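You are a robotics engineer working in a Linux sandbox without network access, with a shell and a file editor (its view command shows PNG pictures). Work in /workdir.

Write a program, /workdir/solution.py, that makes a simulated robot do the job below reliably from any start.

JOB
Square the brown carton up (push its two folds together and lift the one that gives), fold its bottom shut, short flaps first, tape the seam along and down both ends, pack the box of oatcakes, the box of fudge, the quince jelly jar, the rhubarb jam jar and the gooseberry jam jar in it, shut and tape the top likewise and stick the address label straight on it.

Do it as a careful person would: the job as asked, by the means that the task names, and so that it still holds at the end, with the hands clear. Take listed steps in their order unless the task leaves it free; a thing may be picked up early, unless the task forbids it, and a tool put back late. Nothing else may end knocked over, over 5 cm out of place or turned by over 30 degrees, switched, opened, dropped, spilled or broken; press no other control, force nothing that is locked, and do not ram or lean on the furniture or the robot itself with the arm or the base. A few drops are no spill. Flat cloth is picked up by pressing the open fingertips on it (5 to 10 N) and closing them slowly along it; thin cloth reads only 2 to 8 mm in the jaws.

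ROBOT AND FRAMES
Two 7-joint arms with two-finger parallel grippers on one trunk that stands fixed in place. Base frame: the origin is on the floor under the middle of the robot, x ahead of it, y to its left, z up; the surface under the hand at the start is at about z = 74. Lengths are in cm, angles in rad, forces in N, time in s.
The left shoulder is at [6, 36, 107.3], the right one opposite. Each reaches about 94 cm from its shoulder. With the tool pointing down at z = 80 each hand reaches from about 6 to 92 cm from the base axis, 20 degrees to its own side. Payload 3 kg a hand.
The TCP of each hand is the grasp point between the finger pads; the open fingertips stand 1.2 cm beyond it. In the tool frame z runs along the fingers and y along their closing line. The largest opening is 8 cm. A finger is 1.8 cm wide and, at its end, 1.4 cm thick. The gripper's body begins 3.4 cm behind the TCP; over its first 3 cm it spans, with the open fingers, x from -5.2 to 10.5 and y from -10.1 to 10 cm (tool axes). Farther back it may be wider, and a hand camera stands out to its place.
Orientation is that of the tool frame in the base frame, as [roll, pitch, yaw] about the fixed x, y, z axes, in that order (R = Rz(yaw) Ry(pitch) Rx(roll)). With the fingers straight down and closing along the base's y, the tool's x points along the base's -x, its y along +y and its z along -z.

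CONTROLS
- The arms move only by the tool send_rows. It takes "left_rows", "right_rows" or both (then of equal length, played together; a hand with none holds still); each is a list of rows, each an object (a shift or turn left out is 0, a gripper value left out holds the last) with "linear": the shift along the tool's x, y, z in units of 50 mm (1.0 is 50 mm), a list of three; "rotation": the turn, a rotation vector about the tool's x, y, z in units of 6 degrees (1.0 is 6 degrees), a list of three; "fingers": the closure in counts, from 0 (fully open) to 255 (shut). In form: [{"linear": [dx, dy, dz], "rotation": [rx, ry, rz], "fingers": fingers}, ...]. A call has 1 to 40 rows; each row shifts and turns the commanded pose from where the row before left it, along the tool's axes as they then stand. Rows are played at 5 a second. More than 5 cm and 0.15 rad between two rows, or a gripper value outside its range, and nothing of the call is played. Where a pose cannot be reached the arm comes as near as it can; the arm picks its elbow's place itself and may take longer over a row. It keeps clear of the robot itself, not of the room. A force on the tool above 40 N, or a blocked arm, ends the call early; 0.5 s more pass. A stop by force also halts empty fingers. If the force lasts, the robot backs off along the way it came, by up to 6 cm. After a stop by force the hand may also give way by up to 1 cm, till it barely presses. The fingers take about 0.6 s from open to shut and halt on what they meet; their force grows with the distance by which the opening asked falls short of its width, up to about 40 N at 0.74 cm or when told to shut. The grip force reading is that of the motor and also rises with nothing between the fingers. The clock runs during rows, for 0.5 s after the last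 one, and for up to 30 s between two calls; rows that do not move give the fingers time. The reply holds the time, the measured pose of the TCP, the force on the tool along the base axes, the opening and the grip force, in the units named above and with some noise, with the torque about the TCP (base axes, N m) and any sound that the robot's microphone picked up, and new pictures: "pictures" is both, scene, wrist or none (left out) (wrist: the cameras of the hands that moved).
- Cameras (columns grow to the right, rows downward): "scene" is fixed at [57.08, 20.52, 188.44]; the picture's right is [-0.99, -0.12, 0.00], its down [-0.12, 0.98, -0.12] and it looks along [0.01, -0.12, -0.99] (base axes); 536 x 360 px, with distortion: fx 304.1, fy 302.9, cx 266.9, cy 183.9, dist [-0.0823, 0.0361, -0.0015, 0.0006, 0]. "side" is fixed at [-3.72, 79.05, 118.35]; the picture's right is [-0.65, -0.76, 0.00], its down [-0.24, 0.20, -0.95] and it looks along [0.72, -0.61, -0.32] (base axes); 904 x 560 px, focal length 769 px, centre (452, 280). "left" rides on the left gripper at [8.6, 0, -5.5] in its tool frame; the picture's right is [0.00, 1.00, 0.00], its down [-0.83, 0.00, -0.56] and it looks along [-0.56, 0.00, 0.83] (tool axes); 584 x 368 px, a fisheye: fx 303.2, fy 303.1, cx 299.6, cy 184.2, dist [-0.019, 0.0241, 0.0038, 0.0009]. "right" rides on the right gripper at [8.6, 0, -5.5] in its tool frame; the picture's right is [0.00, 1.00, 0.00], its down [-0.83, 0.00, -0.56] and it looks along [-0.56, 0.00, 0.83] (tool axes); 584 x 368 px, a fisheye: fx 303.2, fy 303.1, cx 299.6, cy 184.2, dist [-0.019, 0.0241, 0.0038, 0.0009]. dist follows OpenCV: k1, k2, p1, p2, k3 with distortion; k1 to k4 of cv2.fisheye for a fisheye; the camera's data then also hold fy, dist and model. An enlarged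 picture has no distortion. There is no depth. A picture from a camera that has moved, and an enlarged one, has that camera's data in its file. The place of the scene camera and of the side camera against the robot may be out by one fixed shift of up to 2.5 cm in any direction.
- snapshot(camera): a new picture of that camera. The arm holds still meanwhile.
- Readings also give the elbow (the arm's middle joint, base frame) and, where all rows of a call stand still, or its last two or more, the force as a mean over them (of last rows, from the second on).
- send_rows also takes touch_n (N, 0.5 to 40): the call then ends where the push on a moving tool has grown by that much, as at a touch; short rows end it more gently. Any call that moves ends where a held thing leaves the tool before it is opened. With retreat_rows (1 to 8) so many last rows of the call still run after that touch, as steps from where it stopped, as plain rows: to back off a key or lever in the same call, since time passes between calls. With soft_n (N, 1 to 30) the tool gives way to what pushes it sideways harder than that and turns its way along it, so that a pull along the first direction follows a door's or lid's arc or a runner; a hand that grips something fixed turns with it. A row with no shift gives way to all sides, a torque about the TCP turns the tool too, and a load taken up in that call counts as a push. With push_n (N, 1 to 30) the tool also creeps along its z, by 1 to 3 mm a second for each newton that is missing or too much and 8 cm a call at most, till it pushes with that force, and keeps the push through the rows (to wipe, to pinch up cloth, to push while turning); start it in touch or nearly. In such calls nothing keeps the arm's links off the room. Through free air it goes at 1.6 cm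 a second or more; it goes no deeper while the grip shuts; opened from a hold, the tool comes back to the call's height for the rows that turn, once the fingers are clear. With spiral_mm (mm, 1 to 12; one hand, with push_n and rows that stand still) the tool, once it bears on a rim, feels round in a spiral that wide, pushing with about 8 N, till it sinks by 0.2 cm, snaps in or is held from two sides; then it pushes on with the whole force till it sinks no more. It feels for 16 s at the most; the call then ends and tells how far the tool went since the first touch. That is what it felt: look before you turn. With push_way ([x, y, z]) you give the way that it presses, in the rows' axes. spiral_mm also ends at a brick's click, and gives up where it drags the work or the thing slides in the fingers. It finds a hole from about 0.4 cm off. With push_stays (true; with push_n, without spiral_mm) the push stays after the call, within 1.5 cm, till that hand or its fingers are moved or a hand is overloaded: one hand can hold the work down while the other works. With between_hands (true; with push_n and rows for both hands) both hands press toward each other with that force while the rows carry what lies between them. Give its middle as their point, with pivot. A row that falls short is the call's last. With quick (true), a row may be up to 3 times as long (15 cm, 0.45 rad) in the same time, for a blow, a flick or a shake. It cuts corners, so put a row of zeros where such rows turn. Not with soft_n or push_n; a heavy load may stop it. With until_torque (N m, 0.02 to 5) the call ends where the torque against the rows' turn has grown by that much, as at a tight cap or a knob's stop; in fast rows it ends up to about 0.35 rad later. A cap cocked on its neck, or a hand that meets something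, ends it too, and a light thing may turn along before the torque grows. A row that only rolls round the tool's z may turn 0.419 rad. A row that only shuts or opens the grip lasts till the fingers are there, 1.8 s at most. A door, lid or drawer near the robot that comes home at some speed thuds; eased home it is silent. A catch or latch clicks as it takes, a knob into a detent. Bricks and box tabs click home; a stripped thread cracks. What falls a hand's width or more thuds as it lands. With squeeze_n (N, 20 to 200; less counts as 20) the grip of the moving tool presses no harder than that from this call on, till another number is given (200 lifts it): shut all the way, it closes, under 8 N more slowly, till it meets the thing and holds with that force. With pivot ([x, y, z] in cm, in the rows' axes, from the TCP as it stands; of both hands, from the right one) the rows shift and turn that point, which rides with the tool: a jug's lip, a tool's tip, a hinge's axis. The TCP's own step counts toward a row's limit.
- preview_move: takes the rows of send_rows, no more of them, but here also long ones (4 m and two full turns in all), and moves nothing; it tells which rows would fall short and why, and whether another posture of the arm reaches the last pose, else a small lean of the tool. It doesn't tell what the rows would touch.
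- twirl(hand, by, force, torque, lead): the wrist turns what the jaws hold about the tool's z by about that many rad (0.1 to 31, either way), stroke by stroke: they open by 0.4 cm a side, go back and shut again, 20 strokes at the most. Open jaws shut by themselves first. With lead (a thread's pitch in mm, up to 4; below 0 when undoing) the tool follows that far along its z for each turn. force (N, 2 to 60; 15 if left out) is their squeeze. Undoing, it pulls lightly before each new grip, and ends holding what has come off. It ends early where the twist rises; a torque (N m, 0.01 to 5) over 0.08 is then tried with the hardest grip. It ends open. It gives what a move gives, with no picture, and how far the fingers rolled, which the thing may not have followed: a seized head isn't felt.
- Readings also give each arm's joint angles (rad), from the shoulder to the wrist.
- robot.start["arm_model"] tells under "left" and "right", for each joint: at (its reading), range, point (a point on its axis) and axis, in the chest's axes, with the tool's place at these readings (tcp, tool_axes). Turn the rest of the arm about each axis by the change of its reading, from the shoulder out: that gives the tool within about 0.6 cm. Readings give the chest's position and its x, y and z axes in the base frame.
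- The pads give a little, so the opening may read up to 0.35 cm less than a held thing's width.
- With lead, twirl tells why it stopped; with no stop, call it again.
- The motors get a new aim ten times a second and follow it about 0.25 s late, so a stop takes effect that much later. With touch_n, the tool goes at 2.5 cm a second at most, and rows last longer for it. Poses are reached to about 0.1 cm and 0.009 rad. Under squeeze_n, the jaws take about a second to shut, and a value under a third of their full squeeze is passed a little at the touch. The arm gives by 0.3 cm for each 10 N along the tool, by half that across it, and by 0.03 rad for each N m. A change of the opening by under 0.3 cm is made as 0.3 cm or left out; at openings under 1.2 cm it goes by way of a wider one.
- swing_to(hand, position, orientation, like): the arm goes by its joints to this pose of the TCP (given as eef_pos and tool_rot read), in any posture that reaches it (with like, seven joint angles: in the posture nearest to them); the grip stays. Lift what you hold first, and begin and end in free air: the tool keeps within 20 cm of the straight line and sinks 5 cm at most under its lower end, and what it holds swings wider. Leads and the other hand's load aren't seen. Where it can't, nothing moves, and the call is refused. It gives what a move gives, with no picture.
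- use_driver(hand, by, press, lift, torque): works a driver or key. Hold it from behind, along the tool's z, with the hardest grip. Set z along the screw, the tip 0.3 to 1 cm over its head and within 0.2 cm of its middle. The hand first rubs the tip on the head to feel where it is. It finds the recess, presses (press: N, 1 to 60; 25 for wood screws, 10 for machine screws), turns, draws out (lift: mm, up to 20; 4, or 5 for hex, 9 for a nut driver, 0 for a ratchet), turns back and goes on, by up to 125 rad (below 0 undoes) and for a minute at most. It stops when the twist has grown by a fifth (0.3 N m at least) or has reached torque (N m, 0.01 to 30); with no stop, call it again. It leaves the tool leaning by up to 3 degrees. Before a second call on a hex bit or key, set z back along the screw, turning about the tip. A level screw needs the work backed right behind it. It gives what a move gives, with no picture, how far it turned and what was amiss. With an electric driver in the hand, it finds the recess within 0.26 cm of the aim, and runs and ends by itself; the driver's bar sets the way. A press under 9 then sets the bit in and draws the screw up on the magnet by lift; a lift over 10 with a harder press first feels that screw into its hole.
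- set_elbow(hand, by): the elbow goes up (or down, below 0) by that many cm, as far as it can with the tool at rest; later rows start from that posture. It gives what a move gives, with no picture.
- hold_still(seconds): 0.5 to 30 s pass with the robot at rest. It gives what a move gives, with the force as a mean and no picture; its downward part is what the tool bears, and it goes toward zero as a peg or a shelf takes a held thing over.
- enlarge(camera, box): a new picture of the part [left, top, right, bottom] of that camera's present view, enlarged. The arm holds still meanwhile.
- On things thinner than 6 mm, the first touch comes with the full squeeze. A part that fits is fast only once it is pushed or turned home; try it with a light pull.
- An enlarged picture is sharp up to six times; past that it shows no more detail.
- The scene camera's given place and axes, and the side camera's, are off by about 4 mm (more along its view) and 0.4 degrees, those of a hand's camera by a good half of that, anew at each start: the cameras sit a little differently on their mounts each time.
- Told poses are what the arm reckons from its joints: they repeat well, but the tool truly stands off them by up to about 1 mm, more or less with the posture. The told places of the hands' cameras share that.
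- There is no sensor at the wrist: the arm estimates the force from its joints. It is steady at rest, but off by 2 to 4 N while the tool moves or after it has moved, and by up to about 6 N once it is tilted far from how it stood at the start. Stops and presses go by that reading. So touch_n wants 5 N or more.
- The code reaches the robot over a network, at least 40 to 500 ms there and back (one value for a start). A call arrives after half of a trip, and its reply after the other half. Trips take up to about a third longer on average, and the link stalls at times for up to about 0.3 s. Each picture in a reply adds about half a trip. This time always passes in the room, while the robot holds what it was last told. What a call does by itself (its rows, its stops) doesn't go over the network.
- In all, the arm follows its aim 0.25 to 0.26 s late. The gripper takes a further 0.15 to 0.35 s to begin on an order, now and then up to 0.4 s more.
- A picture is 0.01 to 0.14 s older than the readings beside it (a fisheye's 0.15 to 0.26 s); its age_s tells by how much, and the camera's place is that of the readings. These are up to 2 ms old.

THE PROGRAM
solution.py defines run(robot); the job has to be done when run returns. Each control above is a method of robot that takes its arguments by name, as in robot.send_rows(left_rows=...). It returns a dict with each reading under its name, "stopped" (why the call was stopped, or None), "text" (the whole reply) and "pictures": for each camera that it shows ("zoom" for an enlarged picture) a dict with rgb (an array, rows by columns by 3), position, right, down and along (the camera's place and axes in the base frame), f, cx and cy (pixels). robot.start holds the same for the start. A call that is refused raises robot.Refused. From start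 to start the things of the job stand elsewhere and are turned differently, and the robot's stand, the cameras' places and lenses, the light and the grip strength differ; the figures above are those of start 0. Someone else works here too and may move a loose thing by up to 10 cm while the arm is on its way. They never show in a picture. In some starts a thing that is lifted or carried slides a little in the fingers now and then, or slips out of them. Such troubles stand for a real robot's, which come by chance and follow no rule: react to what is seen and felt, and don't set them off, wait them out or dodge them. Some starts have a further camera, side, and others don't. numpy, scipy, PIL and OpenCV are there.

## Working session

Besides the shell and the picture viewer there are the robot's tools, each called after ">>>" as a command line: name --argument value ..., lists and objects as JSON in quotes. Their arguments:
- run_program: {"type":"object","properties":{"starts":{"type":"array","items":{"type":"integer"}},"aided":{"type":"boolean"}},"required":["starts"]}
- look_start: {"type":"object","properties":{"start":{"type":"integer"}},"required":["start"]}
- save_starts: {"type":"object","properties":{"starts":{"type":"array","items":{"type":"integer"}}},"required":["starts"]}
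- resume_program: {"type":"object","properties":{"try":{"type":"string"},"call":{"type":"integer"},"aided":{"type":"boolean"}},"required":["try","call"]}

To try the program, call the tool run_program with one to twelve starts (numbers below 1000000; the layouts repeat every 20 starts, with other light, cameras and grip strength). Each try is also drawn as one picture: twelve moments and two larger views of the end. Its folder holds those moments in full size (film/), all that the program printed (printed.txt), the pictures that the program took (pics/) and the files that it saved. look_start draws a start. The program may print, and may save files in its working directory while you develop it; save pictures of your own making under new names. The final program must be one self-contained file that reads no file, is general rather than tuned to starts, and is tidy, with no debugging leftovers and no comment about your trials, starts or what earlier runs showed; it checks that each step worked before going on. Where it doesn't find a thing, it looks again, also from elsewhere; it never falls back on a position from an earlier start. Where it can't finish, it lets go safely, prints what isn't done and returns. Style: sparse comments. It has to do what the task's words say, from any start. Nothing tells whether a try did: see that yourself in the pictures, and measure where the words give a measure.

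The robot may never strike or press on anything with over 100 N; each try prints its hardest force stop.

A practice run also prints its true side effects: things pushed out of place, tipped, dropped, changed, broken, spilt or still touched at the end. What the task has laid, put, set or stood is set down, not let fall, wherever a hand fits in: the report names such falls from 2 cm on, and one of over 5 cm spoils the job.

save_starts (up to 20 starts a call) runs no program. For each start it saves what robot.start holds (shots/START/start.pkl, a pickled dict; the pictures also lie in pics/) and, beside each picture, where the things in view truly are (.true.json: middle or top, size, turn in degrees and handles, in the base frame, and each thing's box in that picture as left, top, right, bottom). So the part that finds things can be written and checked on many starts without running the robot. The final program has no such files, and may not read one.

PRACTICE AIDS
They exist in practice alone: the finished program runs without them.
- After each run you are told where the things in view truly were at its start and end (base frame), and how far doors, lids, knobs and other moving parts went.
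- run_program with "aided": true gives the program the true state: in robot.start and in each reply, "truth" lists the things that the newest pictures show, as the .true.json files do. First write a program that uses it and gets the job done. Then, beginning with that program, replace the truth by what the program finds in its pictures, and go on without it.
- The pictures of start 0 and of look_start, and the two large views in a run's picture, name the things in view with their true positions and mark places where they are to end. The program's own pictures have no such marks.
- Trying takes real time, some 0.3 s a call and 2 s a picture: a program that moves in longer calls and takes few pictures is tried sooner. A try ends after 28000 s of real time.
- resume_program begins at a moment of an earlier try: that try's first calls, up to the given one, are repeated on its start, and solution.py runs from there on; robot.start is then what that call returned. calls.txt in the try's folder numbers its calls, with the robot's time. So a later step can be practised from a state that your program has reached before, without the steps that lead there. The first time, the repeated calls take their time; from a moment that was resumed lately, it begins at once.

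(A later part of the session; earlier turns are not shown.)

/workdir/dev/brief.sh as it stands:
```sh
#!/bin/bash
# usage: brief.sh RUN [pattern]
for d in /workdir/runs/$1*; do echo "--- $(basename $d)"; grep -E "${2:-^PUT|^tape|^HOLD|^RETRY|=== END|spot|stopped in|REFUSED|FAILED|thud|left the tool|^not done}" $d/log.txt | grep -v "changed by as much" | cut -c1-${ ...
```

>>> run_program --starts '[60,63,52,55,47,79,51,69,58,54]' --aided true

```text
start 60: the program ran to its end; ended at 714 s after 415 calls; force stops 0; side effects: none; picture: runs/078_start60/film.png
truly, at the start (base frame, cm): brown carton middle [63.1, 11.4, 74.2], turned -83.0 degrees; box of oatcakes middle [69.7, 50.8, 77.4], turned -41.0 degrees; brown carton inside top [58.9, 10.9, 81.3], turned -83.0 degrees; box of fudge middle [69.3, 39.6, 77.1], turned -41.0 degrees; quince jelly jar middle [55.1, 37.6, 77.5], turned -41.0 degrees; rhubarb jam jar middle [62.6, 32.5, 77.5], turned -41.0 degrees; gooseberry jam jar middle [61.0, 44.4, 77.5], turned -41.0 degrees; address label middle [59.2, -40.1, 81.5], turned -104.0 degrees; brown carton back bottom flap middle [56.6, -3.5, 75.1], turned to 0.0 degrees (shut 90.0, open 0.0); brown carton right bottom flap middle [57.4, -6.5, 74.4], turned to -0.0 degrees (shut 90.0, open 0.0); brown carton back wall middle [64.9, -2.4, 75.1], turned to 178.0 degrees (shut 90.0, open 0.0); brown carton right wall middle [65.3, -5.5, 74.4], turned to 2.0 degrees (shut 90.0, open 0.0); red tape gun middle [60.2, -25.6, 76.9], turned 0.0 degrees; preserves tray middle [64.7, 41.9, 74.5], turned -41.0 degrees; brown carton back top flap middle [73.2, -1.4, 75.1], turned to 0.0 degrees (shut 90.0, open 0.0); brown carton front bottom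 flap middle [54.8, 10.3, 74.2], turned to 0.0 degrees (shut 90.0, open 0.0)
truly, at the end (base frame, cm): brown carton middle [55.4, 12.6, 79.0], turned 2.0 degrees; box of oatcakes middle [51.4, 0.7, 77.7], turned 178.0 degrees; brown carton inside top [55.6, 5.5, 74.8], turned 2.0 degrees; box of fudge middle [60.7, 1.0, 77.5], turned -83.0 degrees; quince jelly jar middle [50.8, 84.8, 2.4], turned -68.0 degrees; rhubarb jam jar middle [62.6, 32.5, 77.5], turned -41.0 degrees; gooseberry jam jar middle [61.1, 44.4, 77.5], turned -42.0 degrees; address label middle [59.2, -40.1, 81.5], turned -104.0 degrees; brown carton front top flap middle [55.2, 16.0, 85.0], turned to -70.7 degrees (shut 90.0, open 0.0); brown carton back top flap middle [56.2, -5.0, 85.1], turned to -69.4 degrees (shut 90.0, open 0.0); preserves tray middle [64.7, 41.9, 74.5], turned -41.0 degrees; red tape gun middle [60.3, -25.3, 76.9], turned 0.0 degrees; brown carton left top flap middle [45.6, 5.1, 87.0], turned to 0.2 degrees (shut 90.0, open 0.0); brown carton right top flap middle [65.9, 5.9, 87.0], turned to 0.0 degrees (shut 90.0, open 0.0); brown carton back wall middle [56.1, -1.7, 79.0], turned to 90.7 degrees (shut 90.0, open 0.0); label feeder middle [61.7, -40.7, 77.7], turned -104.0 degrees
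truly, parts that move: brown carton back bottom flap turns from 90 (shut) to 0 (open) degrees: 0 at the start, -1.9 to 90.4 on the way, 90.2 at the end; brown carton right bottom flap turns from 90 (shut) to 0 (open) degrees: -0 at the start, -0.1 to 104.8 on the way, 89.8 at the end; brown carton back wall turns from 90 (shut) to 0 (open) degrees: 178 at the start, 45 to 178 on the way, 90.7 at the end; brown carton right wall turns from 90 (shut) to 0 (open) degrees: 2 at the start, 2 to 135 on the way, 89.3 at the end; brown carton back top flap turns from 90 (shut) to 0 (open) degrees: 0 at the start, -135.6 to 3.7 on the way, -69.4 at the end; brown carton front bottom flap turns from 90 (shut) to 0 (open) degrees: 0 at the start, -1 to 90.3 on the way, 90.2 at the end; brown carton left wall turns from 90 (shut) to 0 (open) degrees: 2 at the start, 2 to 135 on the way, 89.3 at the end; brown carton left bottom flap turns from 90 (shut) to 0 (open) degrees: 0 at the start, 0 to 101.6 on the way, 89.8 at the end

start 63: the program ran to its end; ended at 361 s after 191 calls; force stops 6, the hardest at 52 N; side effects: none; picture: runs/078_start63/film.png
truly, at the start (base frame, cm): brown carton middle [66.2, 1.9, 74.2], turned -114.0 degrees; box of oatcakes middle [79.1, 26.8, 77.4], turned -170.0 degrees; brown carton inside top [62.3, 3.6, 81.3], turned -114.0 degrees; box of fudge middle [70.6, 34.2, 77.1], turned -170.0 degrees; quince jelly jar middle [78.0, 46.5, 77.5], turned -170.0 degrees; rhubarb jam jar middle [69.3, 43.8, 77.5], turned -170.0 degrees; gooseberry jam jar middle [79.6, 37.6, 77.5], turned -169.0 degrees; address label middle [62.1, -49.6, 81.5], turned -103.0 degrees; brown carton back top flap middle [68.2, -14.2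, 75.1], turned to 0.0 degrees (shut 90.0, open 0.0); brown carton back wall middle [60.5, -10.9, 75.1], turned to 178.0 degrees (shut 90.0, open 0.0); red tape gun middle [64.9, -35.1, 76.9], turned 0.0 degrees; brown carton back bottom flap middle [52.8, -7.5, 75.1], turned to 0.0 degrees (shut 90.0, open 0.0); brown carton right bottom flap middle [52.0, -10.4, 74.4], turned to -0.0 degrees (shut 90.0, open 0.0); brown carton front top flap middle [73.8, -1.4, 74.2], turned to 0.0 degrees (shut 90.0, open 0.0); preserves tray middle [75.3, 36.3, 74.5], turned -170.0 degrees; brown carton left top flap middle [74.7, 1.5, 74.8], turned to 0.0 degrees (shut 90.0, open 0.0)
truly, at the end (base frame, cm): brown carton middle [63.2, 16.1, 85.8], turned 178.0 degrees; box of oatcakes middle [79.1, 26.9, 77.4], turned -170.0 degrees; brown carton inside top [62.9, 9.0, 90.0], turned 178.0 degrees; box of fudge middle [70.6, 34.2, 77.1], turned -170.0 degrees; quince jelly jar middle [78.0, 46.5, 77.5], turned -170.0 degrees; rhubarb jam jar middle [69.3, 43.9, 77.5], turned -170.0 degrees; gooseberry jam jar middle [79.6, 37.6, 77.5], turned -170.0 degrees; address label middle [62.1, -49.6, 81.5], turned -103.0 degrees; brown carton back bottom flap middle [62.1, 2.1, 94.2], turned to 4.4 degrees (shut 90.0, open 0.0); brown carton front bottom flap middle [63.2, 16.1, 94.2], turned to 1.1 degrees (shut 90.0, open 0.0); brown carton left bottom flap middle [70.6, 8.7, 93.0], turned to 40.1 degrees (shut 90.0, open 0.0); brown carton right bottom flap middle [56.0, 9.1, 90.8], turned to 81.2 degrees (shut 90.0, open 0.0); brown carton back wall middle [62.1, 1.8, 85.8], turned to 92.2 degrees (shut 90.0, open 0.0); brown carton left wall middle [72.8, 8.5, 85.8], turned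 to 87.8 degrees (shut 90.0, open 0.0); brown carton back top flap middle [62.1, 1.3, 77.5], turned to -9.0 degrees (shut 90.0, open 0.0); brown carton left top flap middle [72.8, 8.5, 77.8], turned to 1.5 degrees (shut 90.0, open 0.0)
truly, parts that move: brown carton back top flap turns from 90 (shut) to 0 (open) degrees: 0 at the start, -20.5 to 2.3 on the way, -9 at the end; brown carton back wall turns from 90 (shut) to 0 (open) degrees: 178 at the start, 45 to 178 on the way, 92.2 at the end; brown carton back bottom flap turns from 90 (shut) to 0 (open) degrees: 0 at the start, -1.6 to 6.9 on the way, 4.4 at the end; brown carton right bottom flap turns from 90 (shut) to 0 (open) degrees: -0 at the start, -0 to 116.3 on the way, 81.2 at the end; brown carton front top flap turns from 90 (shut) to 0 (open) degrees: 0 at the start, -1.1 to 20.6 on the way, 9.4 at the end; brown carton left top flap turns from 90 (shut) to 0 (open) degrees: 0 at the start, 0 to 1.8 on the way, 1.5 at the end; brown carton left bottom flap turns from 90 (shut) to 0 (open) degrees: 0 at the start, 0 to 72.6 on the way, 40.1 at the end; brown carton right top flap turns from 90 (shut) to 0 (open) degrees: -0 at the start, -1.3 to -0 on the way, -1.3 at the end

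start 52: the program ran to its end; ended at 812 s after 451 calls; force stops 0; side effects: none; picture: runs/078_start52/film.png
truly, at the start (base frame, cm): brown carton middle [46.3, 13.9, 74.2], turned -74.0 degrees; box of oatcakes middle [61.1, 41.3, 77.4], turned -119.0 degrees; brown carton inside top [42.2, 12.7, 81.3], turned -74.0 degrees; box of fudge middle [50.0, 39.6, 77.1], turned -119.0 degrees; quince jelly jar middle [45.3, 53.1, 77.5], turned -119.0 degrees; rhubarb jam jar middle [41.8, 44.8, 77.5], turned -119.0 degrees; gooseberry jam jar middle [53.2, 48.7, 77.5], turned -119.0 degrees; address label middle [51.2, -42.0, 81.5], turned -73.0 degrees; carton leaflet middle [78.8, 5.4, 87.3], turned -82.0 degrees; brown carton back top flap middle [58.2, 2.8, 75.1], turned to 0.0 degrees (shut 90.0, open 0.0); brown carton back wall middle [50.2, 0.5, 75.1], turned to 178.0 degrees (shut 90.0, open 0.0); brown carton front top flap middle [54.3, 16.3, 74.2], turned to 0.0 degrees (shut 90.0, open 0.0); brown carton left top flap middle [53.1, 19.0, 74.8], turned to 0.0 degrees (shut 90.0, open 0.0); brown carton back bottom flap middle [42.1, -1.9, 75.1], turned to 0.0 degrees (shut 90.0, open 0.0); brown carton left wall middle [45.4, 16.8, 74.8], turned to 2.0 degrees (shut 90.0, open 0.0); preserves tray middle [51.4, 44.5, 74.5], turned -119.0 degrees
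truly, at the end (base frame, cm): brown carton middle [48.0, 16.6, 79.0], turned 0.0 degrees; box of oatcakes middle [43.8, 4.8, 77.7], turned 177.0 degrees; brown carton inside top [48.0, 9.4, 74.8], turned 0.0 degrees; box of fudge middle [53.6, 5.0, 77.5], turned -81.0 degrees; quince jelly jar middle [54.2, 11.1, 77.8], turned -117.0 degrees; rhubarb jam jar middle [48.6, 11.2, 77.4], turned -118.0 degrees; gooseberry jam jar middle [42.8, 11.1, 77.8], turned -160.0 degrees; address label middle [48.0, 6.3, 84.0], turned -90.0 degrees; brown carton front top flap middle [48.0, 13.1, 83.8], turned to 90.3 degrees (shut 90.0, open 0.0); brown carton back top flap middle [48.5, 5.8, 83.8], turned to 90.3 degrees (shut 90.0, open 0.0); brown carton left top flap middle [41.6, 9.6, 83.4], turned to 90.0 degrees (shut 90.0, open 0.0); brown carton right top flap middle [54.9, 9.3, 83.4], turned to 90.0 degrees (shut 90.0, open 0.0); brown carton back wall middle [48.5, 2.3, 79.0], turned to 92.4 degrees (shut 90.0, open 0.0); brown carton right wall middle [58.4, 9.4, 79.0], turned to 87.6 degrees (shut 90.0, open 0.0); brown carton left wall middle [38.1, 9.4, 79.0], turned to 87.6 degrees (shut 90.0, open 0.0); brown carton front bottom flap middle [48.0, 13.1, 74.2], turned to 90.0 degrees (shut 90.0, open 0.0)
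truly, parts that move: brown carton back top flap turns from 90 (shut) to 0 (open) degrees: 0 at the start, -134.8 to 90.4 on the way, 90.3 at the end; brown carton back wall turns from 90 (shut) to 0 (open) degrees: 178 at the start, 45 to 178 on the way, 92.4 at the end; brown carton front top flap turns from 90 (shut) to 0 (open) degrees: 0 at the start, -136.8 to 90.3 on the way, 90.3 at the end; brown carton left top flap turns from 90 (shut) to 0 (open) degrees: 0 at the start, 0 to 102.7 on the way, 90 at the end; brown carton back bottom flap turns from 90 (shut) to 0 (open) degrees: 0 at the start, -1.8 to 90.3 on the way, 90 at the end; brown carton left wall turns from 90 (shut) to 0 (open) degrees: 2 at the start, 2 to 135 on the way, 87.6 at the end; brown carton left bottom flap turns from 90 (shut) to 0 (open) degrees: 0 at the start, 0 to 101.5 on the way, 89.7 at the end; brown carton front bottom flap turns from 90 (shut) to 0 (open) degrees: 0 at the start, -1 to 90.3 on the way, 90 at the end

start 55: the program ran to its end; ended at 834 s after 460 calls; force stops 0; side effects: none; picture: runs/078_start55/film.png
truly, at the start (base frame, cm): brown carton middle [47.3, 6.9, 74.2], turned -103.0 degrees; box of oatcakes middle [63.6, 35.4, 77.4], turned -122.0 degrees; brown carton inside top [43.2, 7.8, 81.3], turned -103.0 degrees; box of fudge middle [52.5, 34.1, 77.1], turned -122.0 degrees; quince jelly jar middle [48.4, 47.8, 77.5], turned -122.0 degrees; rhubarb jam jar middle [44.5, 39.6, 77.5], turned -122.0 degrees; gooseberry jam jar middle [56.0, 43.0, 77.5], turned -122.0 degrees; address label middle [53.6, -46.0, 81.5], turned -87.0 degrees; carton leaflet middle [80.5, -3.3, 87.3], turned -90.0 degrees; preserves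 tray middle [54.1, 38.9, 74.5], turned -122.0 degrees; brown carton left top flap middle [55.8, 8.0, 74.8], turned to 0.0 degrees (shut 90.0, open 0.0); brown carton front top flap middle [55.5, 4.9, 74.2], turned to 0.0 degrees (shut 90.0, open 0.0); brown carton back top flap middle [52.2, -8.7, 75.1], turned to 0.0 degrees (shut 90.0, open 0.0); brown carton left wall middle [48.0, 9.8, 74.8], turned to 2.0 degrees (shut 90.0, open 0.0); brown carton back wall middle [44.1, -6.7, 75.1], turned to 178.0 degrees (shut 90.0, open 0.0); brown carton left bottom flap middle [40.2, 11.6, 74.8], turned to 0.0 degrees (shut 90.0, open 0.0)
truly, at the end (base frame, cm): brown carton middle [51.4, 14.3, 79.0], turned -4.0 degrees; box of oatcakes middle [46.4, 2.8, 77.7], turned 172.0 degrees; brown carton inside top [51.0, 7.1, 74.8], turned -4.0 degrees; box of fudge middle [56.4, 2.3, 77.5], turned -85.0 degrees; quince jelly jar middle [56.5, 8.2, 77.8], turned -121.0 degrees; rhubarb jam jar middle [50.9, 8.9, 77.4], turned -120.0 degrees; gooseberry jam jar middle [46.1, 9.2, 77.8], turned -165.0 degrees; address label middle [50.9, 4.1, 84.0], turned -95.0 degrees; brown carton front top flap middle [51.2, 10.7, 83.8], turned to 90.3 degrees (shut 90.0, open 0.0); brown carton back top flap middle [51.2, 3.5, 83.8], turned to 90.3 degrees (shut 90.0, open 0.0); brown carton left top flap middle [44.6, 7.7, 83.4], turned to 89.9 degrees (shut 90.0, open 0.0); brown carton right top flap middle [57.8, 6.5, 83.4], turned to 89.9 degrees (shut 90.0, open 0.0); brown carton back wall middle [51.0, -0.1, 79.0], turned to 92.1 degrees (shut 90.0, open 0.0); brown carton right wall middle [61.4, 6.4, 79.0], turned to 87.9 degrees (shut 90.0, open 0.0); brown carton left wall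 middle [41.0, 7.8, 79.0], turned to 87.9 degrees (shut 90.0, open 0.0); brown carton front bottom flap middle [51.2, 10.7, 74.2], turned to 90.0 degrees (shut 90.0, open 0.0)
truly, parts that move: brown carton left top flap turns from 90 (shut) to 0 (open) degrees: 0 at the start, 0 to 103.7 on the way, 89.9 at the end; brown carton front top flap turns from 90 (shut) to 0 (open) degrees: 0 at the start, -135 to 90.3 on the way, 90.3 at the end; brown carton back top flap turns from 90 (shut) to 0 (open) degrees: 0 at the start, -136.3 to 90.3 on the way, 90.3 at the end; brown carton left wall turns from 90 (shut) to 0 (open) degrees: 2 at the start, 2 to 135 on the way, 87.9 at the end; brown carton back wall turns from 90 (shut) to 0 (open) degrees: 178 at the start, 45 to 178 on the way, 92.1 at the end; brown carton left bottom flap turns from 90 (shut) to 0 (open) degrees: 0 at the start, 0 to 102 on the way, 89.7 at the end; brown carton front bottom flap turns from 90 (shut) to 0 (open) degrees: 0 at the start, -0.9 to 90.3 on the way, 90 at the end; brown carton right top flap turns from 90 (shut) to 0 (open) degrees: -0 at the start, -0 to 103.4 on the way, 89.9 at the end

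start 47: the program ran to its end; ended at 933 s after 483 calls; force stops 0; side effects: none; picture: runs/078_start47/film.png
truly, at the start (base frame, cm): brown carton middle [58.8, 12.9, 74.2], turned -116.0 degrees; box of oatcakes middle [63.5, 36.1, 77.4], turned -156.0 degrees; brown carton inside top [55.1, 14.8, 81.3], turned -116.0 degrees; box of fudge middle [53.6, 41.4, 77.1], turned -156.0 degrees; quince jelly jar middle [58.0, 55.0, 77.5], turned -156.0 degrees; rhubarb jam jar middle [50.2, 50.5, 77.5], turned -156.0 degrees; gooseberry jam jar middle [61.6, 46.8, 77.5], turned -156.0 degrees; address label middle [58.3, -39.0, 81.5], turned -83.0 degrees; brown carton back wall middle [52.8, 0.3, 75.1], turned to 178.0 degrees (shut 90.0, open 0.0); brown carton back top flap middle [60.3, -3.3, 75.1], turned to 0.0 degrees (shut 90.0, open 0.0); brown carton back bottom flap middle [45.2, 4.0, 75.1], turned to 0.0 degrees (shut 90.0, open 0.0); brown carton right bottom flap middle [44.3, 1.1, 74.4], turned to -0.0 degrees (shut 90.0, open 0.0); brown carton front top flap middle [66.4, 9.3, 74.2], turned to 0.0 degrees (shut 90.0, open 0.0); brown carton left wall middle [60.2, 15.6, 74.8], turned to 2.0 degrees (shut 90.0, open 0.0); brown carton left top flap middle [67.4, 12.2, 74.8], turned to 0.0 degrees (shut 90.0, open 0.0); preserves tray middle [57.7, 44.5, 74.5], turned -156.0 degrees
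truly, at the end (base frame, cm): brown carton middle [54.2, 12.7, 79.0], turned 2.0 degrees; box of oatcakes middle [50.4, 0.7, 77.7], turned 179.0 degrees; brown carton inside top [54.4, 5.5, 74.8], turned 2.0 degrees; box of fudge middle [60.1, 1.2, 77.5], turned -80.0 degrees; quince jelly jar middle [60.1, 7.1, 77.8], turned -156.0 degrees; rhubarb jam jar middle [54.4, 7.0, 77.4], turned -156.0 degrees; gooseberry jam jar middle [49.1, 6.9, 77.8], turned 166.0 degrees; address label middle [54.3, 2.9, 84.0], turned -90.0 degrees; brown carton front top flap middle [54.3, 9.1, 83.8], turned to 90.3 degrees (shut 90.0, open 0.0); brown carton back top flap middle [54.7, 1.9, 83.8], turned to 90.3 degrees (shut 90.0, open 0.0); brown carton left top flap middle [47.9, 5.4, 83.4], turned to 89.9 degrees (shut 90.0, open 0.0); brown carton right top flap middle [61.1, 5.7, 83.4], turned to 89.9 degrees (shut 90.0, open 0.0); brown carton back wall middle [54.9, -1.6, 79.0], turned to 91.1 degrees (shut 90.0, open 0.0); brown carton right wall middle [64.7, 5.8, 79.0], turned to 88.9 degrees (shut 90.0, open 0.0); brown carton left wall middle [44.3, 5.2, 79.0], turned to 88.9 degrees (shut 90.0, open 0.0); brown carton front bottom flap middle [54.3, 9.1, 74.2], turned to 90.0 degrees (shut 90.0, open 0.0)
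truly, parts that move: brown carton back wall turns from 90 (shut) to 0 (open) degrees: 178 at the start, 45 to 178 on the way, 91.1 at the end; brown carton back top flap turns from 90 (shut) to 0 (open) degrees: 0 at the start, -136.8 to 90.4 on the way, 90.3 at the end; brown carton back bottom flap turns from 90 (shut) to 0 (open) degrees: 0 at the start, -1.9 to 90.3 on the way, 90 at the end; brown carton right bottom flap turns from 90 (shut) to 0 (open) degrees: -0 at the start, -0 to 103.5 on the way, 89.7 at the end; brown carton front top flap turns from 90 (shut) to 0 (open) degrees: 0 at the start, -133.5 to 90.3 on the way, 90.3 at the end; brown carton left wall turns from 90 (shut) to 0 (open) degrees: 2 at the start, 2 to 135 on the way, 88.9 at the end; brown carton left top flap turns from 90 (shut) to 0 (open) degrees: 0 at the start, 0 to 103.7 on the way, 89.9 at the end; brown carton front bottom flap turns from 90 (shut) to 0 (open) degrees: 0 at the start, -1.5 to 90.3 on the way, 90 at the end

start 79: the program ran to its end; ended at 1006 s after 497 calls; force stops 0; side effects: none; picture: runs/078_start79/film.png
truly, at the start (base frame, cm): brown carton middle [40.1, 10.4, 74.2], turned -70.0 degrees; box of oatcakes middle [43.0, 42.9, 77.4], turned 62.0 degrees; brown carton inside top [36.2, 8.9, 81.3], turned -70.0 degrees; box of fudge middle [54.1, 45.0, 77.1], turned 62.0 degrees; quince jelly jar middle [59.1, 31.6, 77.5], turned 62.0 degrees; rhubarb jam jar middle [62.4, 40.0, 77.5], turned 62.0 degrees; gooseberry jam jar middle [51.2, 35.8, 77.5], turned 62.0 degrees; address label middle [46.2, -43.5, 81.5], turned -97.0 degrees; carton leaflet middle [70.7, 1.8, 87.3], turned -86.0 degrees; brown carton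 back top flap middle [52.8, 0.1, 75.1], turned to 0.0 degrees (shut 90.0, open 0.0); preserves tray middle [52.8, 40.0, 74.5], turned 62.0 degrees; brown carton back wall middle [44.9, -2.7, 75.1], turned to 178.0 degrees (shut 90.0, open 0.0); brown carton front top flap middle [48.0, 13.3, 74.2], turned to 0.0 degrees (shut 90.0, open 0.0); brown carton left top flap middle [46.6, 16.0, 74.8], turned to 0.0 degrees (shut 90.0, open 0.0); brown carton left wall middle [39.1, 13.2, 74.8], turned to 2.0 degrees (shut 90.0, open 0.0); brown carton back bottom flap middle [37.1, -5.6, 75.1], turned to 0.0 degrees (shut 90.0, open 0.0)
truly, at the end (base frame, cm): brown carton middle [48.7, 14.3, 79.0], turned 0.0 degrees; box of oatcakes middle [44.5, 2.5, 77.7], turned -4.0 degrees; brown carton inside top [48.7, 7.2, 74.8], turned 0.0 degrees; box of fudge middle [54.6, 2.6, 77.5], turned 98.0 degrees; quince jelly jar middle [54.6, 8.7, 77.8], turned 63.0 degrees; rhubarb jam jar middle [49.2, 8.8, 77.4], turned 63.0 degrees; gooseberry jam jar middle [44.0, 8.8, 77.8], turned 22.0 degrees; address label middle [48.9, 3.8, 84.0], turned -90.0 degrees; brown carton front top flap middle [48.7, 10.8, 83.8], turned to 90.3 degrees (shut 90.0, open 0.0); brown carton back top flap middle [49.3, 3.6, 83.8], turned to 90.3 degrees (shut 90.0, open 0.0); brown carton left top flap middle [42.4, 7.3, 83.4], turned to 90.0 degrees (shut 90.0, open 0.0); brown carton right top flap middle [55.6, 7.0, 83.4], turned to 90.0 degrees (shut 90.0, open 0.0); brown carton back wall middle [49.3, 0.0, 79.0], turned to 92.5 degrees (shut 90.0, open 0.0); brown carton left wall middle [38.8, 7.1, 79.0], turned to 87.5 degrees (shut 90.0, open 0.0); brown carton right wall middle [59.2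, 7.2, 79.0], turned to 87.5 degrees (shut 90.0, open 0.0); carton leaflet middle [72.3, 2.3, 87.3], turned -89.0 degrees
truly, parts that move: brown carton back top flap turns from 90 (shut) to 0 (open) degrees: 0 at the start, -137.2 to 90.3 on the way, 90.3 at the end; brown carton back wall turns from 90 (shut) to 0 (open) degrees: 178 at the start, 45 to 178 on the way, 92.5 at the end; brown carton front top flap turns from 90 (shut) to 0 (open) degrees: 0 at the start, -138.1 to 90.3 on the way, 90.3 at the end; brown carton left top flap turns from 90 (shut) to 0 (open) degrees: 0 at the start, 0 to 102.3 on the way, 90 at the end; brown carton left wall turns from 90 (shut) to 0 (open) degrees: 2 at the start, 2 to 135 on the way, 87.5 at the end; brown carton back bottom flap turns from 90 (shut) to 0 (open) degrees: 0 at the start, -1.7 to 90.3 on the way, 90 at the end; brown carton left bottom flap turns from 90 (shut) to 0 (open) degrees: 0 at the start, 0 to 101.8 on the way, 89.7 at the end; brown carton front bottom flap turns from 90 (shut) to 0 (open) degrees: 0 at the start, -0.7 to 90.3 on the way, 90 at the end

start 51: the program ran to its end; ended at 879 s after 521 calls; force stops 0; side effects: none; picture: runs/078_start51/film.png
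truly, at the start (base frame, cm): brown carton middle [52.3, 15.9, 74.2], turned -98.0 degrees; box of oatcakes middle [47.3, 53.1, 77.4], turned 13.0 degrees; brown carton inside top [48.2, 16.5, 81.3], turned -98.0 degrees; box of fudge middle [56.1, 46.1, 77.1], turned 13.0 degrees; quince jelly jar middle [49.4, 33.5, 77.5], turned 13.0 degrees; rhubarb jam jar middle [57.9, 36.6, 77.5], turned 13.0 degrees; gooseberry jam jar middle [47.3, 42.3, 77.5], turned 13.0 degrees; address label middle [53.1, -35.6, 81.5], turned -75.0 degrees; carton leaflet middle [78.1, 10.3, 87.3], turned -95.0 degrees; brown carton back top flap middle [58.6, 0.9, 75.1], turned to 0.0 degrees (shut 90.0, open 0.0); brown carton back wall middle [50.3, 2.1, 75.1], turned to 178.0 degrees (shut 90.0, open 0.0); brown carton front top flap middle [60.6, 14.7, 74.2], turned to 0.0 degrees (shut 90.0, open 0.0); brown carton left top flap middle [60.7, 17.8, 74.8], turned to 0.0 degrees (shut 90.0, open 0.0); red tape gun middle [53.2, -19.6, 76.9], turned 0.0 degrees; preserves tray middle [51.5, 43.8, 74.5], turned 13.0 degrees; brown carton left wall middle [52.8, 18.9, 74.8], turned to 2.0 degrees (shut 90.0, open 0.0)
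truly, at the end (base frame, cm): brown carton middle [48.9, 15.7, 79.0], turned 2.0 degrees; box of oatcakes middle [44.8, 3.7, 77.7], turned -2.0 degrees; brown carton inside top [49.1, 8.5, 74.8], turned 2.0 degrees; box of fudge middle [54.7, 4.2, 77.5], turned 101.0 degrees; quince jelly jar middle [54.5, 10.3, 77.8], turned 13.0 degrees; rhubarb jam jar middle [48.9, 10.2, 77.5], turned 13.0 degrees; gooseberry jam jar middle [44.8, 48.7, 76.8], turned 24.0 degrees; address label middle [53.1, -35.6, 81.5], turned -75.0 degrees; brown carton back top flap middle [49.8, -2.0, 85.1], turned to -69.1 degrees (shut 90.0, open 0.0); preserves tray middle [51.5, 43.8, 74.5], turned 13.0 degrees; brown carton front top flap middle [48.8, 19.0, 85.0], turned to -69.8 degrees (shut 90.0, open 0.0); red tape gun middle [53.9, -21.2, 76.9], turned 2.0 degrees; brown carton left top flap middle [39.1, 8.2, 87.0], turned to 0.1 degrees (shut 90.0, open 0.0); brown carton right top flap middle [59.5, 8.8, 87.0], turned to -0.0 degrees (shut 90.0, open 0.0); label feeder middle [55.6, -34.9, 77.7], turned -75.0 degrees; brown carton back wall middle [49.7, 1.3, 79.0], turned to 91.6 degrees (shut 90.0, open 0.0)
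truly, parts that move: brown carton back top flap turns from 90 (shut) to 0 (open) degrees: 0 at the start, -135.9 to 5.1 on the way, -69.1 at the end; brown carton back wall turns from 90 (shut) to 0 (open) degrees: 178 at the start, 45 to 178 on the way, 91.6 at the end; brown carton front top flap turns from 90 (shut) to 0 (open) degrees: 0 at the start, -137.1 to 3 on the way, -69.8 at the end; brown carton left top flap turns from 90 (shut) to 0 (open) degrees: 0 at the start, 0 to 0.3 on the way, 0.1 at the end; brown carton left wall turns from 90 (shut) to 0 (open) degrees: 2 at the start, 2 to 135 on the way, 88.4 at the end; brown carton back bottom flap turns from 90 (shut) to 0 (open) degrees: 0 at the start, -1.7 to 90.3 on the way, 90.1 at the end; brown carton left bottom flap turns from 90 (shut) to 0 (open) degrees: 0 at the start, 0 to 102.5 on the way, 89.8 at the end; brown carton front bottom flap turns from 90 (shut) to 0 (open) degrees: 0 at the start, -1.1 to 90.3 on the way, 90.1 at the end

start 69: the program ran to its end; ended at 858 s after 462 calls; force stops 0; side effects: none; picture: runs/078_start69/film.png
truly, at the start (base frame, cm): brown carton middle [47.7, 1.3, 74.2], turned -87.0 degrees; box of oatcakes middle [47.5, 26.8, 77.4], turned 95.0 degrees; brown carton inside top [43.5, 1.1, 81.3], turned -87.0 degrees; box of fudge middle [55.7, 34.6, 77.1], turned 95.0 degrees; quince jelly jar middle [67.2, 26.1, 77.5], turned 95.0 degrees; rhubarb jam jar middle [65.4, 34.9, 77.5], turned 95.0 degrees; gooseberry jam jar middle [58.2, 25.3, 77.5], turned 95.0 degrees; address label middle [52.8, -50.6, 81.5], turned -92.0 degrees; brown carton back wall middle [48.5, -12.6, 75.1], turned to 178.0 degrees (shut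 90.0, open 0.0); brown carton back top flap middle [56.8, -12.1, 75.1], turned to 0.0 degrees (shut 90.0, open 0.0); brown carton right wall middle [48.6, -15.6, 74.4], turned to 2.0 degrees (shut 90.0, open 0.0); brown carton right top flap middle [56.6, -15.2, 74.4], turned to -0.0 degrees (shut 90.0, open 0.0); brown carton back bottom flap middle [40.1, -13.1, 75.1], turned to 0.0 degrees (shut 90.0, open 0.0); preserves tray middle [57.3, 29.7, 74.5], turned 95.0 degrees; brown carton right bottom flap middle [40.6, -16.1, 74.4], turned to -0.0 degrees (shut 90.0, open 0.0); brown carton front top flap middle [56.0, 1.8, 74.2], turned to 0.0 degrees (shut 90.0, open 0.0)
truly, at the end (base frame, cm): brown carton middle [52.8, 6.9, 79.0], turned 3.0 degrees; box of oatcakes middle [49.4, -5.4, 77.7], turned 5.0 degrees; brown carton inside top [53.2, -0.3, 74.8], turned 3.0 degrees; box of fudge middle [59.3, -4.4, 77.5], turned 102.0 degrees; quince jelly jar middle [59.0, 1.9, 77.8], turned 94.0 degrees; rhubarb jam jar middle [53.5, 1.5, 77.4], turned 96.0 degrees; gooseberry jam jar middle [47.9, 1.3, 77.8], turned 58.0 degrees; address label middle [53.3, -3.4, 84.0], turned -86.0 degrees; brown carton back top flap middle [53.8, -3.9, 83.8], turned to 90.3 degrees (shut 90.0, open 0.0); brown carton front top flap middle [53.0, 3.3, 83.8], turned to 90.3 degrees (shut 90.0, open 0.0); brown carton left top flap middle [46.8, -0.5, 83.4], turned to 89.9 degrees (shut 90.0, open 0.0); brown carton right top flap middle [60.0, 0.0, 83.4], turned to 89.9 degrees (shut 90.0, open 0.0); brown carton back wall middle [54.0, -7.4, 79.0], turned to 91.8 degrees (shut 90.0, open 0.0); brown carton left wall middle [43.2, -0.8, 79.0], turned to 88.2 degrees (shut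 90.0, open 0.0); brown carton right wall middle [63.6, 0.3, 79.0], turned to 88.2 degrees (shut 90.0, open 0.0); brown carton back bottom flap middle [53.8, -3.9, 74.2], turned to 90.0 degrees (shut 90.0, open 0.0)
truly, parts that move: brown carton back wall turns from 90 (shut) to 0 (open) degrees: 178 at the start, 45 to 178 on the way, 91.8 at the end; brown carton back top flap turns from 90 (shut) to 0 (open) degrees: 0 at the start, -135.6 to 90.3 on the way, 90.3 at the end; brown carton right wall turns from 90 (shut) to 0 (open) degrees: 2 at the start, 2 to 135 on the way, 88.2 at the end; brown carton right top flap turns from 90 (shut) to 0 (open) degrees: -0 at the start, -0 to 102.8 on the way, 89.9 at the end; brown carton back bottom flap turns from 90 (shut) to 0 (open) degrees: 0 at the start, -1.7 to 90.3 on the way, 90 at the end; brown carton right bottom flap turns from 90 (shut) to 0 (open) degrees: -0 at the start, -0 to 103.2 on the way, 89.7 at the end; brown carton front top flap turns from 90 (shut) to 0 (open) degrees: 0 at the start, -135.6 to 90.3 on the way, 90.3 at the end; brown carton left top flap turns from 90 (shut) to 0 (open) degrees: 0 at the start, 0 to 102.3 on the way, 89.9 at the end

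start 58: the program ran to its end; ended at 975 s after 439 calls; force stops 0; side effects: none; picture: runs/078_start58/film.png
truly, at the start (base frame, cm): brown carton middle [64.6, -1.6, 74.2], turned -81.0 degrees; box of oatcakes middle [70.1, 37.8, 77.4], turned -35.0 degrees; brown carton inside top [60.4, -2.3, 81.3], turned -81.0 degrees; box of fudge middle [70.9, 26.6, 77.1], turned -35.0 degrees; quince jelly jar middle [57.0, 23.2, 77.5], turned -35.0 degrees; rhubarb jam jar middle [64.9, 18.9, 77.5], turned -35.0 degrees; gooseberry jam jar middle [62.1, 30.6, 77.5], turned -35.0 degrees; address label middle [63.0, -56.2, 81.5], turned -74.0 degrees; brown carton back bottom flap middle [58.6, -16.8, 75.1], turned to 0.0 degrees (shut 90.0, open 0.0); brown carton right bottom flap middle [59.5, -19.7, 74.4], turned to -0.0 degrees (shut 90.0, open 0.0); preserves tray middle [66.1, 28.5, 74.5], turned -35.0 degrees; brown carton front bottom flap middle [56.3, -3.0, 74.2], turned to 0.0 degrees (shut 90.0, open 0.0); brown carton back wall middle [66.9, -15.4, 75.1], turned to 178.0 degrees (shut 90.0, open 0.0); brown carton left bottom flap middle [56.2, 0.0, 74.8], turned to 0.0 degrees (shut 90.0, open 0.0); brown carton left wall middle [64.1, 1.3, 74.8], turned to 2.0 degrees (shut 90.0, open 0.0); brown carton back top flap middle [75.1, -14.1, 75.1], turned to 0.0 degrees (shut 90.0, open 0.0)
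truly, at the end (base frame, cm): brown carton middle [60.7, 0.8, 79.0], turned -6.0 degrees; box of oatcakes middle [55.3, -10.7, 77.7], turned 172.0 degrees; brown carton inside top [60.0, -6.4, 74.8], turned -6.0 degrees; box of fudge middle [65.1, -11.5, 77.5], turned -89.0 degrees; quince jelly jar middle [66.5, -5.0, 77.8], turned -35.0 degrees; rhubarb jam jar middle [60.5, -4.3, 77.4], turned -34.0 degrees; gooseberry jam jar middle [54.4, -3.7, 77.8], turned -81.0 degrees; address label middle [59.4, -9.2, 84.0], turned -97.0 degrees; brown carton back top flap middle [60.1, -10.0, 83.8], turned to 90.3 degrees (shut 90.0, open 0.0); brown carton front top flap middle [60.4, -2.8, 83.8], turned to 90.3 degrees (shut 90.0, open 0.0); brown carton right top flap middle [66.8, -7.2, 83.4], turned to 89.9 degrees (shut 90.0, open 0.0); brown carton left top flap middle [53.7, -5.6, 83.4], turned to 89.9 degrees (shut 90.0, open 0.0); brown carton back wall middle [59.7, -13.6, 79.0], turned to 92.3 degrees (shut 90.0, open 0.0); brown carton left wall middle [50.1, -5.3, 79.0], turned to 87.7 degrees (shut 90.0, open 0.0); brown carton right wall middle [70.4, -7.5, 79.0], turned to 87.7 degrees (shut 90.0, open 0.0); brown carton back bottom flap middle [60.1, -10.0, 74.2], turned to 90.0 degrees (shut 90.0, open 0.0)
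truly, parts that move: brown carton back bottom flap turns from 90 (shut) to 0 (open) degrees: 0 at the start, -1.9 to 90.3 on the way, 90 at the end; brown carton right bottom flap turns from 90 (shut) to 0 (open) degrees: -0 at the start, -0.1 to 103.5 on the way, 89.7 at the end; brown carton front bottom flap turns from 90 (shut) to 0 (open) degrees: 0 at the start, -1.5 to 90.3 on the way, 90 at the end; brown carton back wall turns from 90 (shut) to 0 (open) degrees: 178 at the start, 45 to 178 on the way, 92.3 at the end; brown carton left bottom flap turns from 90 (shut) to 0 (open) degrees: 0 at the start, 0 to 101.5 on the way, 89.7 at the end; brown carton left wall turns from 90 (shut) to 0 (open) degrees: 2 at the start, 2 to 135 on the way, 87.7 at the end; brown carton back top flap turns from 90 (shut) to 0 (open) degrees: 0 at the start, -136.1 to 90.3 on the way, 90.3 at the end; brown carton left top flap turns from 90 (shut) to 0 (open) degrees: 0 at the start, 0 to 102.6 on the way, 89.9 at the end

start 54: the program ran to its end; ended at 761 s after 417 calls; force stops 0; side effects: parcel label is still touched; picture: runs/078_start54/film.png
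truly, at the start (base frame, cm): brown carton middle [45.4, 5.7, 74.2], turned -90.0 degrees; box of oatcakes middle [45.3, 44.0, 77.4], turned -11.0 degrees; brown carton inside top [41.2, 5.7, 81.3], turned -90.0 degrees; box of fudge middle [50.5, 34.0, 77.1], turned -11.0 degrees; quince jelly jar middle [39.2, 25.3, 77.5], turned -11.0 degrees; rhubarb jam jar middle [48.2, 24.6, 77.5], turned -11.0 degrees; gooseberry jam jar middle [40.9, 34.2, 77.5], turned -11.0 degrees; address label middle [48.9, -44.3, 81.5], turned -90.0 degrees; brown carton back wall middle [45.5, -8.3, 75.1], turned to 178.0 degrees (shut 90.0, open 0.0); brown carton back top flap middle [53.8, -8.3, 75.1], turned to 0.0 degrees (shut 90.0, open 0.0); brown carton back bottom flap middle [37.1, -8.3, 75.1], turned to 0.0 degrees (shut 90.0, open 0.0); brown carton front top flap middle [53.8, 5.7, 74.2], turned to 0.0 degrees (shut 90.0, open 0.0); preserves tray middle [45.4, 33.8, 74.5], turned -11.0 degrees; brown carton left wall middle [45.5, 8.7, 74.8], turned to 2.0 degrees (shut 90.0, open 0.0); brown carton left top flap middle [53.4, 8.7, 74.8], turned to 0.0 degrees (shut 90.0, open 0.0); brown carton front bottom flap middle [37.1, 5.7, 74.2], turned to 0.0 degrees (shut 90.0, open 0.0)
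truly, at the end (base frame, cm): brown carton middle [48.4, 13.5, 79.0], turned -7.0 degrees; box of oatcakes middle [42.8, 2.1, 77.7], turned 171.0 degrees; brown carton inside top [47.5, 6.4, 74.8], turned -7.0 degrees; box of fudge middle [52.7, 1.2, 77.5], turned -88.0 degrees; quince jelly jar middle [53.8, 7.5, 77.8], turned -13.0 degrees; rhubarb jam jar middle [48.0, 8.2, 77.4], turned -11.0 degrees; gooseberry jam jar middle [42.3, 9.0, 77.8], turned -58.0 degrees; address label middle [48.3, -44.3, 97.9], turned -91.0 degrees; label feeder middle [51.5, -44.3, 77.7], turned -90.0 degrees; red tape gun middle [47.2, -30.0, 76.9], turned 0.0 degrees; brown carton front top flap middle [48.0, 10.0, 83.8], turned to 90.3 degrees (shut 90.0, open 0.0); brown carton left top flap middle [41.2, 7.3, 83.4], turned to 90.0 degrees (shut 90.0, open 0.0); brown carton right top flap middle [54.3, 5.4, 83.4], turned to 90.0 degrees (shut 90.0, open 0.0); preserves tray middle [45.4, 33.8, 74.5], turned -11.0 degrees; brown carton back top flap middle [47.5, 2.7, 83.8], turned to 90.3 degrees (shut 90.0, open 0.0); brown carton left wall middle [37.6, 7.6, 79.0], turned to 88.1 degrees (shut 90.0, open 0.0)
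truly, parts that move: brown carton back wall turns from 90 (shut) to 0 (open) degrees: 178 at the start, 45 to 178 on the way, 91.9 at the end; brown carton back top flap turns from 90 (shut) to 0 (open) degrees: 0 at the start, -137 to 90.3 on the way, 90.3 at the end; brown carton back bottom flap turns from 90 (shut) to 0 (open) degrees: 0 at the start, -2 to 90.3 on the way, 90 at the end; brown carton front top flap turns from 90 (shut) to 0 (open) degrees: 0 at the start, -137.1 to 90.3 on the way, 90.3 at the end; brown carton left wall turns from 90 (shut) to 0 (open) degrees: 2 at the start, 2 to 135 on the way, 88.1 at the end; brown carton left top flap turns from 90 (shut) to 0 (open) degrees: 0 at the start, 0 to 104.2 on the way, 90 at the end; brown carton front bottom flap turns from 90 (shut) to 0 (open) degrees: 0 at the start, -1.2 to 90.3 on the way, 90 at the end; brown carton left bottom flap turns from 90 (shut) to 0 (open) degrees: 0 at the start, 0 to 102 on the way, 89.7 at the end
```

```bash
cd /workdir; dev/brief.sh 078 "^RETRY|=== END|FAILED|^HOLD F|^tape F" 200 | sed 's/\[[0-9]* [0-9.]* [0-9.]*\]//g; s/the commanded pose is now the measured one//; s/(.seal., [0-9]*), //; s/(.put_logged., [0-9]*), //' | uniq
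```

```text
--- 078_start47
RETRY Trouble('the flaps sprang open') [('shut', 1150), ('check_shut', 1155)] 
RETRY Trouble('stopped in row 4 (left hand): the held thing left the tool; ') [('pack', 1612), ('put_in', 1573)]  [67 0.
=== END call 483 t=932
--- 078_start51
RETRY Trouble('the flaps sprang open') [('shut', 1150), ('check_shut', 1155)] 
RETRY Trouble('stopped in row 10 (right hand): the held thing left the tool; ') [('take_gun', 1210)]  
RETRY Trouble('stopped in row 21 (right hand): the held thing left the tool; ') [('tape', 1421), ('withdraw', 1391), ('return_gun', 1221)] [16
RETRY Trouble('stopped in row 7 (left hand): the held thing left the tool; ') [('pack', 1612), ('put_in', 1573)]  [70 0.
RETRY Trouble('the gooseberry jam jar could not be taken') [('pack', 1612), ('put_in', 1572), ('pick', 1556)]   
RETRY Trouble('the gooseberry jam jar could not be taken') [('pack', 1612), ('put_in', 1572), ('pick', 1556)]  
FAILED Trouble('the gooseberry jam jar could not be taken') [('whole', 1828), ('persist', 777), ('pack', 1612), ('put_in', 1572), ('pick', 1556)]
--- 078_start52
RETRY Trouble('stopped in row 21 (right hand): the held thing left the tool; ') [('tape', 1421), ('withdraw', 1391), ('return_gun', 1221)] [20
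=== END call 451 t=812
--- 078_start54
RETRY Astray('a hand did not get where it was sent') [('label_carton', 1675), ('take_label', 1639)]  
RETRY Astray('a hand did not get where it was sent') [('label_carton', 1672), ('ready', 730)]  
FAILED Astray('a hand did not get where it was sent') [('whole', 1828), ('persist', 777), ('label_carton', 1672), ('ready', 730), ('move', 207)]
--- 078_start55
RETRY Trouble('stopped in row 4 (left hand): the held thing left the tool; ') [('pack', 1612), ('put_in', 1573)]  [180 0
=== END call 460 t=834
--- 078_start58
=== END call 439 t=973
--- 078_start60
RETRY Trouble('stopped in row 6 (right hand): the held thing left the tool; ') [('take_gun', 1210)]  
RETRY Trouble('stopped in row 7 (left hand): the held thing left the tool; ') [('pack', 1612), ('put_in', 1573)]  [140 0
RETRY Trouble('the quince jelly jar could not be taken') [('pack', 1612), ('put_in', 1572), ('pick', 1556)]     [43 0.
RETRY Trouble('the quince jelly jar could not be taken') [('pack', 1612), ('put_in', 1572), ('pick', 1556)]     [47 0.
RETRY Trouble('the quince jelly jar could not be taken') [('pack', 1612), ('put_in', 1572), ('pick', 1556)]     [36 0.
RETRY Trouble('the quince jelly jar could not be taken') [('pack', 1612), ('put_in', 1572), ('pick', 1556)]     [35 0.
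RETRY Trouble('the quince jelly jar could not be taken') [('pack', 1612), ('put_in', 1572), ('pick', 1556)]     [32 0.
FAILED Trouble('the quince jelly jar could not be taken') [('whole', 1828), ('persist', 777), ('pack', 1612), ('put_in', 1572), ('pick', 1556)]
--- 078_start63
RETRY Trouble('stopped in row 29 (left hand): the force on the tool passed its limit at 44 N (the readings are from after the stop); the [('shut', 1142), ('crease_short_flap', 1072)] [
RETRY Trouble('stopped in row 3 (right hand): the force on the tool passed its limit at 52 N (the readings are from after the stop); the [('shut', 1149), ('fold_long_flaps', 1109)] [47
RETRY Trouble('the flaps sprang open') [('shut', 1150), ('check_shut', 1155)]  
RETRY Trouble('stopped in row 3 (right hand): the force on the tool passed its limit at 48 N (the readings are from after the stop); the [('shut', 1149), ('fold_long_flaps', 1109)] [39
RETRY Trouble('stopped in row 3 (right hand): the force on the tool passed its limit at 47 N (the readings are from after the stop); the [('shut', 1149), ('fold_long_flaps', 1109)] [39
RETRY Trouble('stopped in row 2 (right hand): the force on the tool passed its limit at 46 N (the readings are from after the stop); the [('shut', 1149), ('fold_long_flaps', 1109)] [42
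FAILED Trouble('stopped in row 3 (right hand): the force on the tool passed its limit at 46 N (the readings are from after the stop); ') [('whole', 1828), ('p
--- 078_start69
RETRY Trouble('the flaps sprang open') [('shut', 1150), ('check_shut', 1155)] 
=== END call 462 t=857
--- 078_start79
RETRY Trouble('the flaps sprang open') [('shut', 1150), ('check_shut', 1155)] 
=== END call 497 t=1005
```

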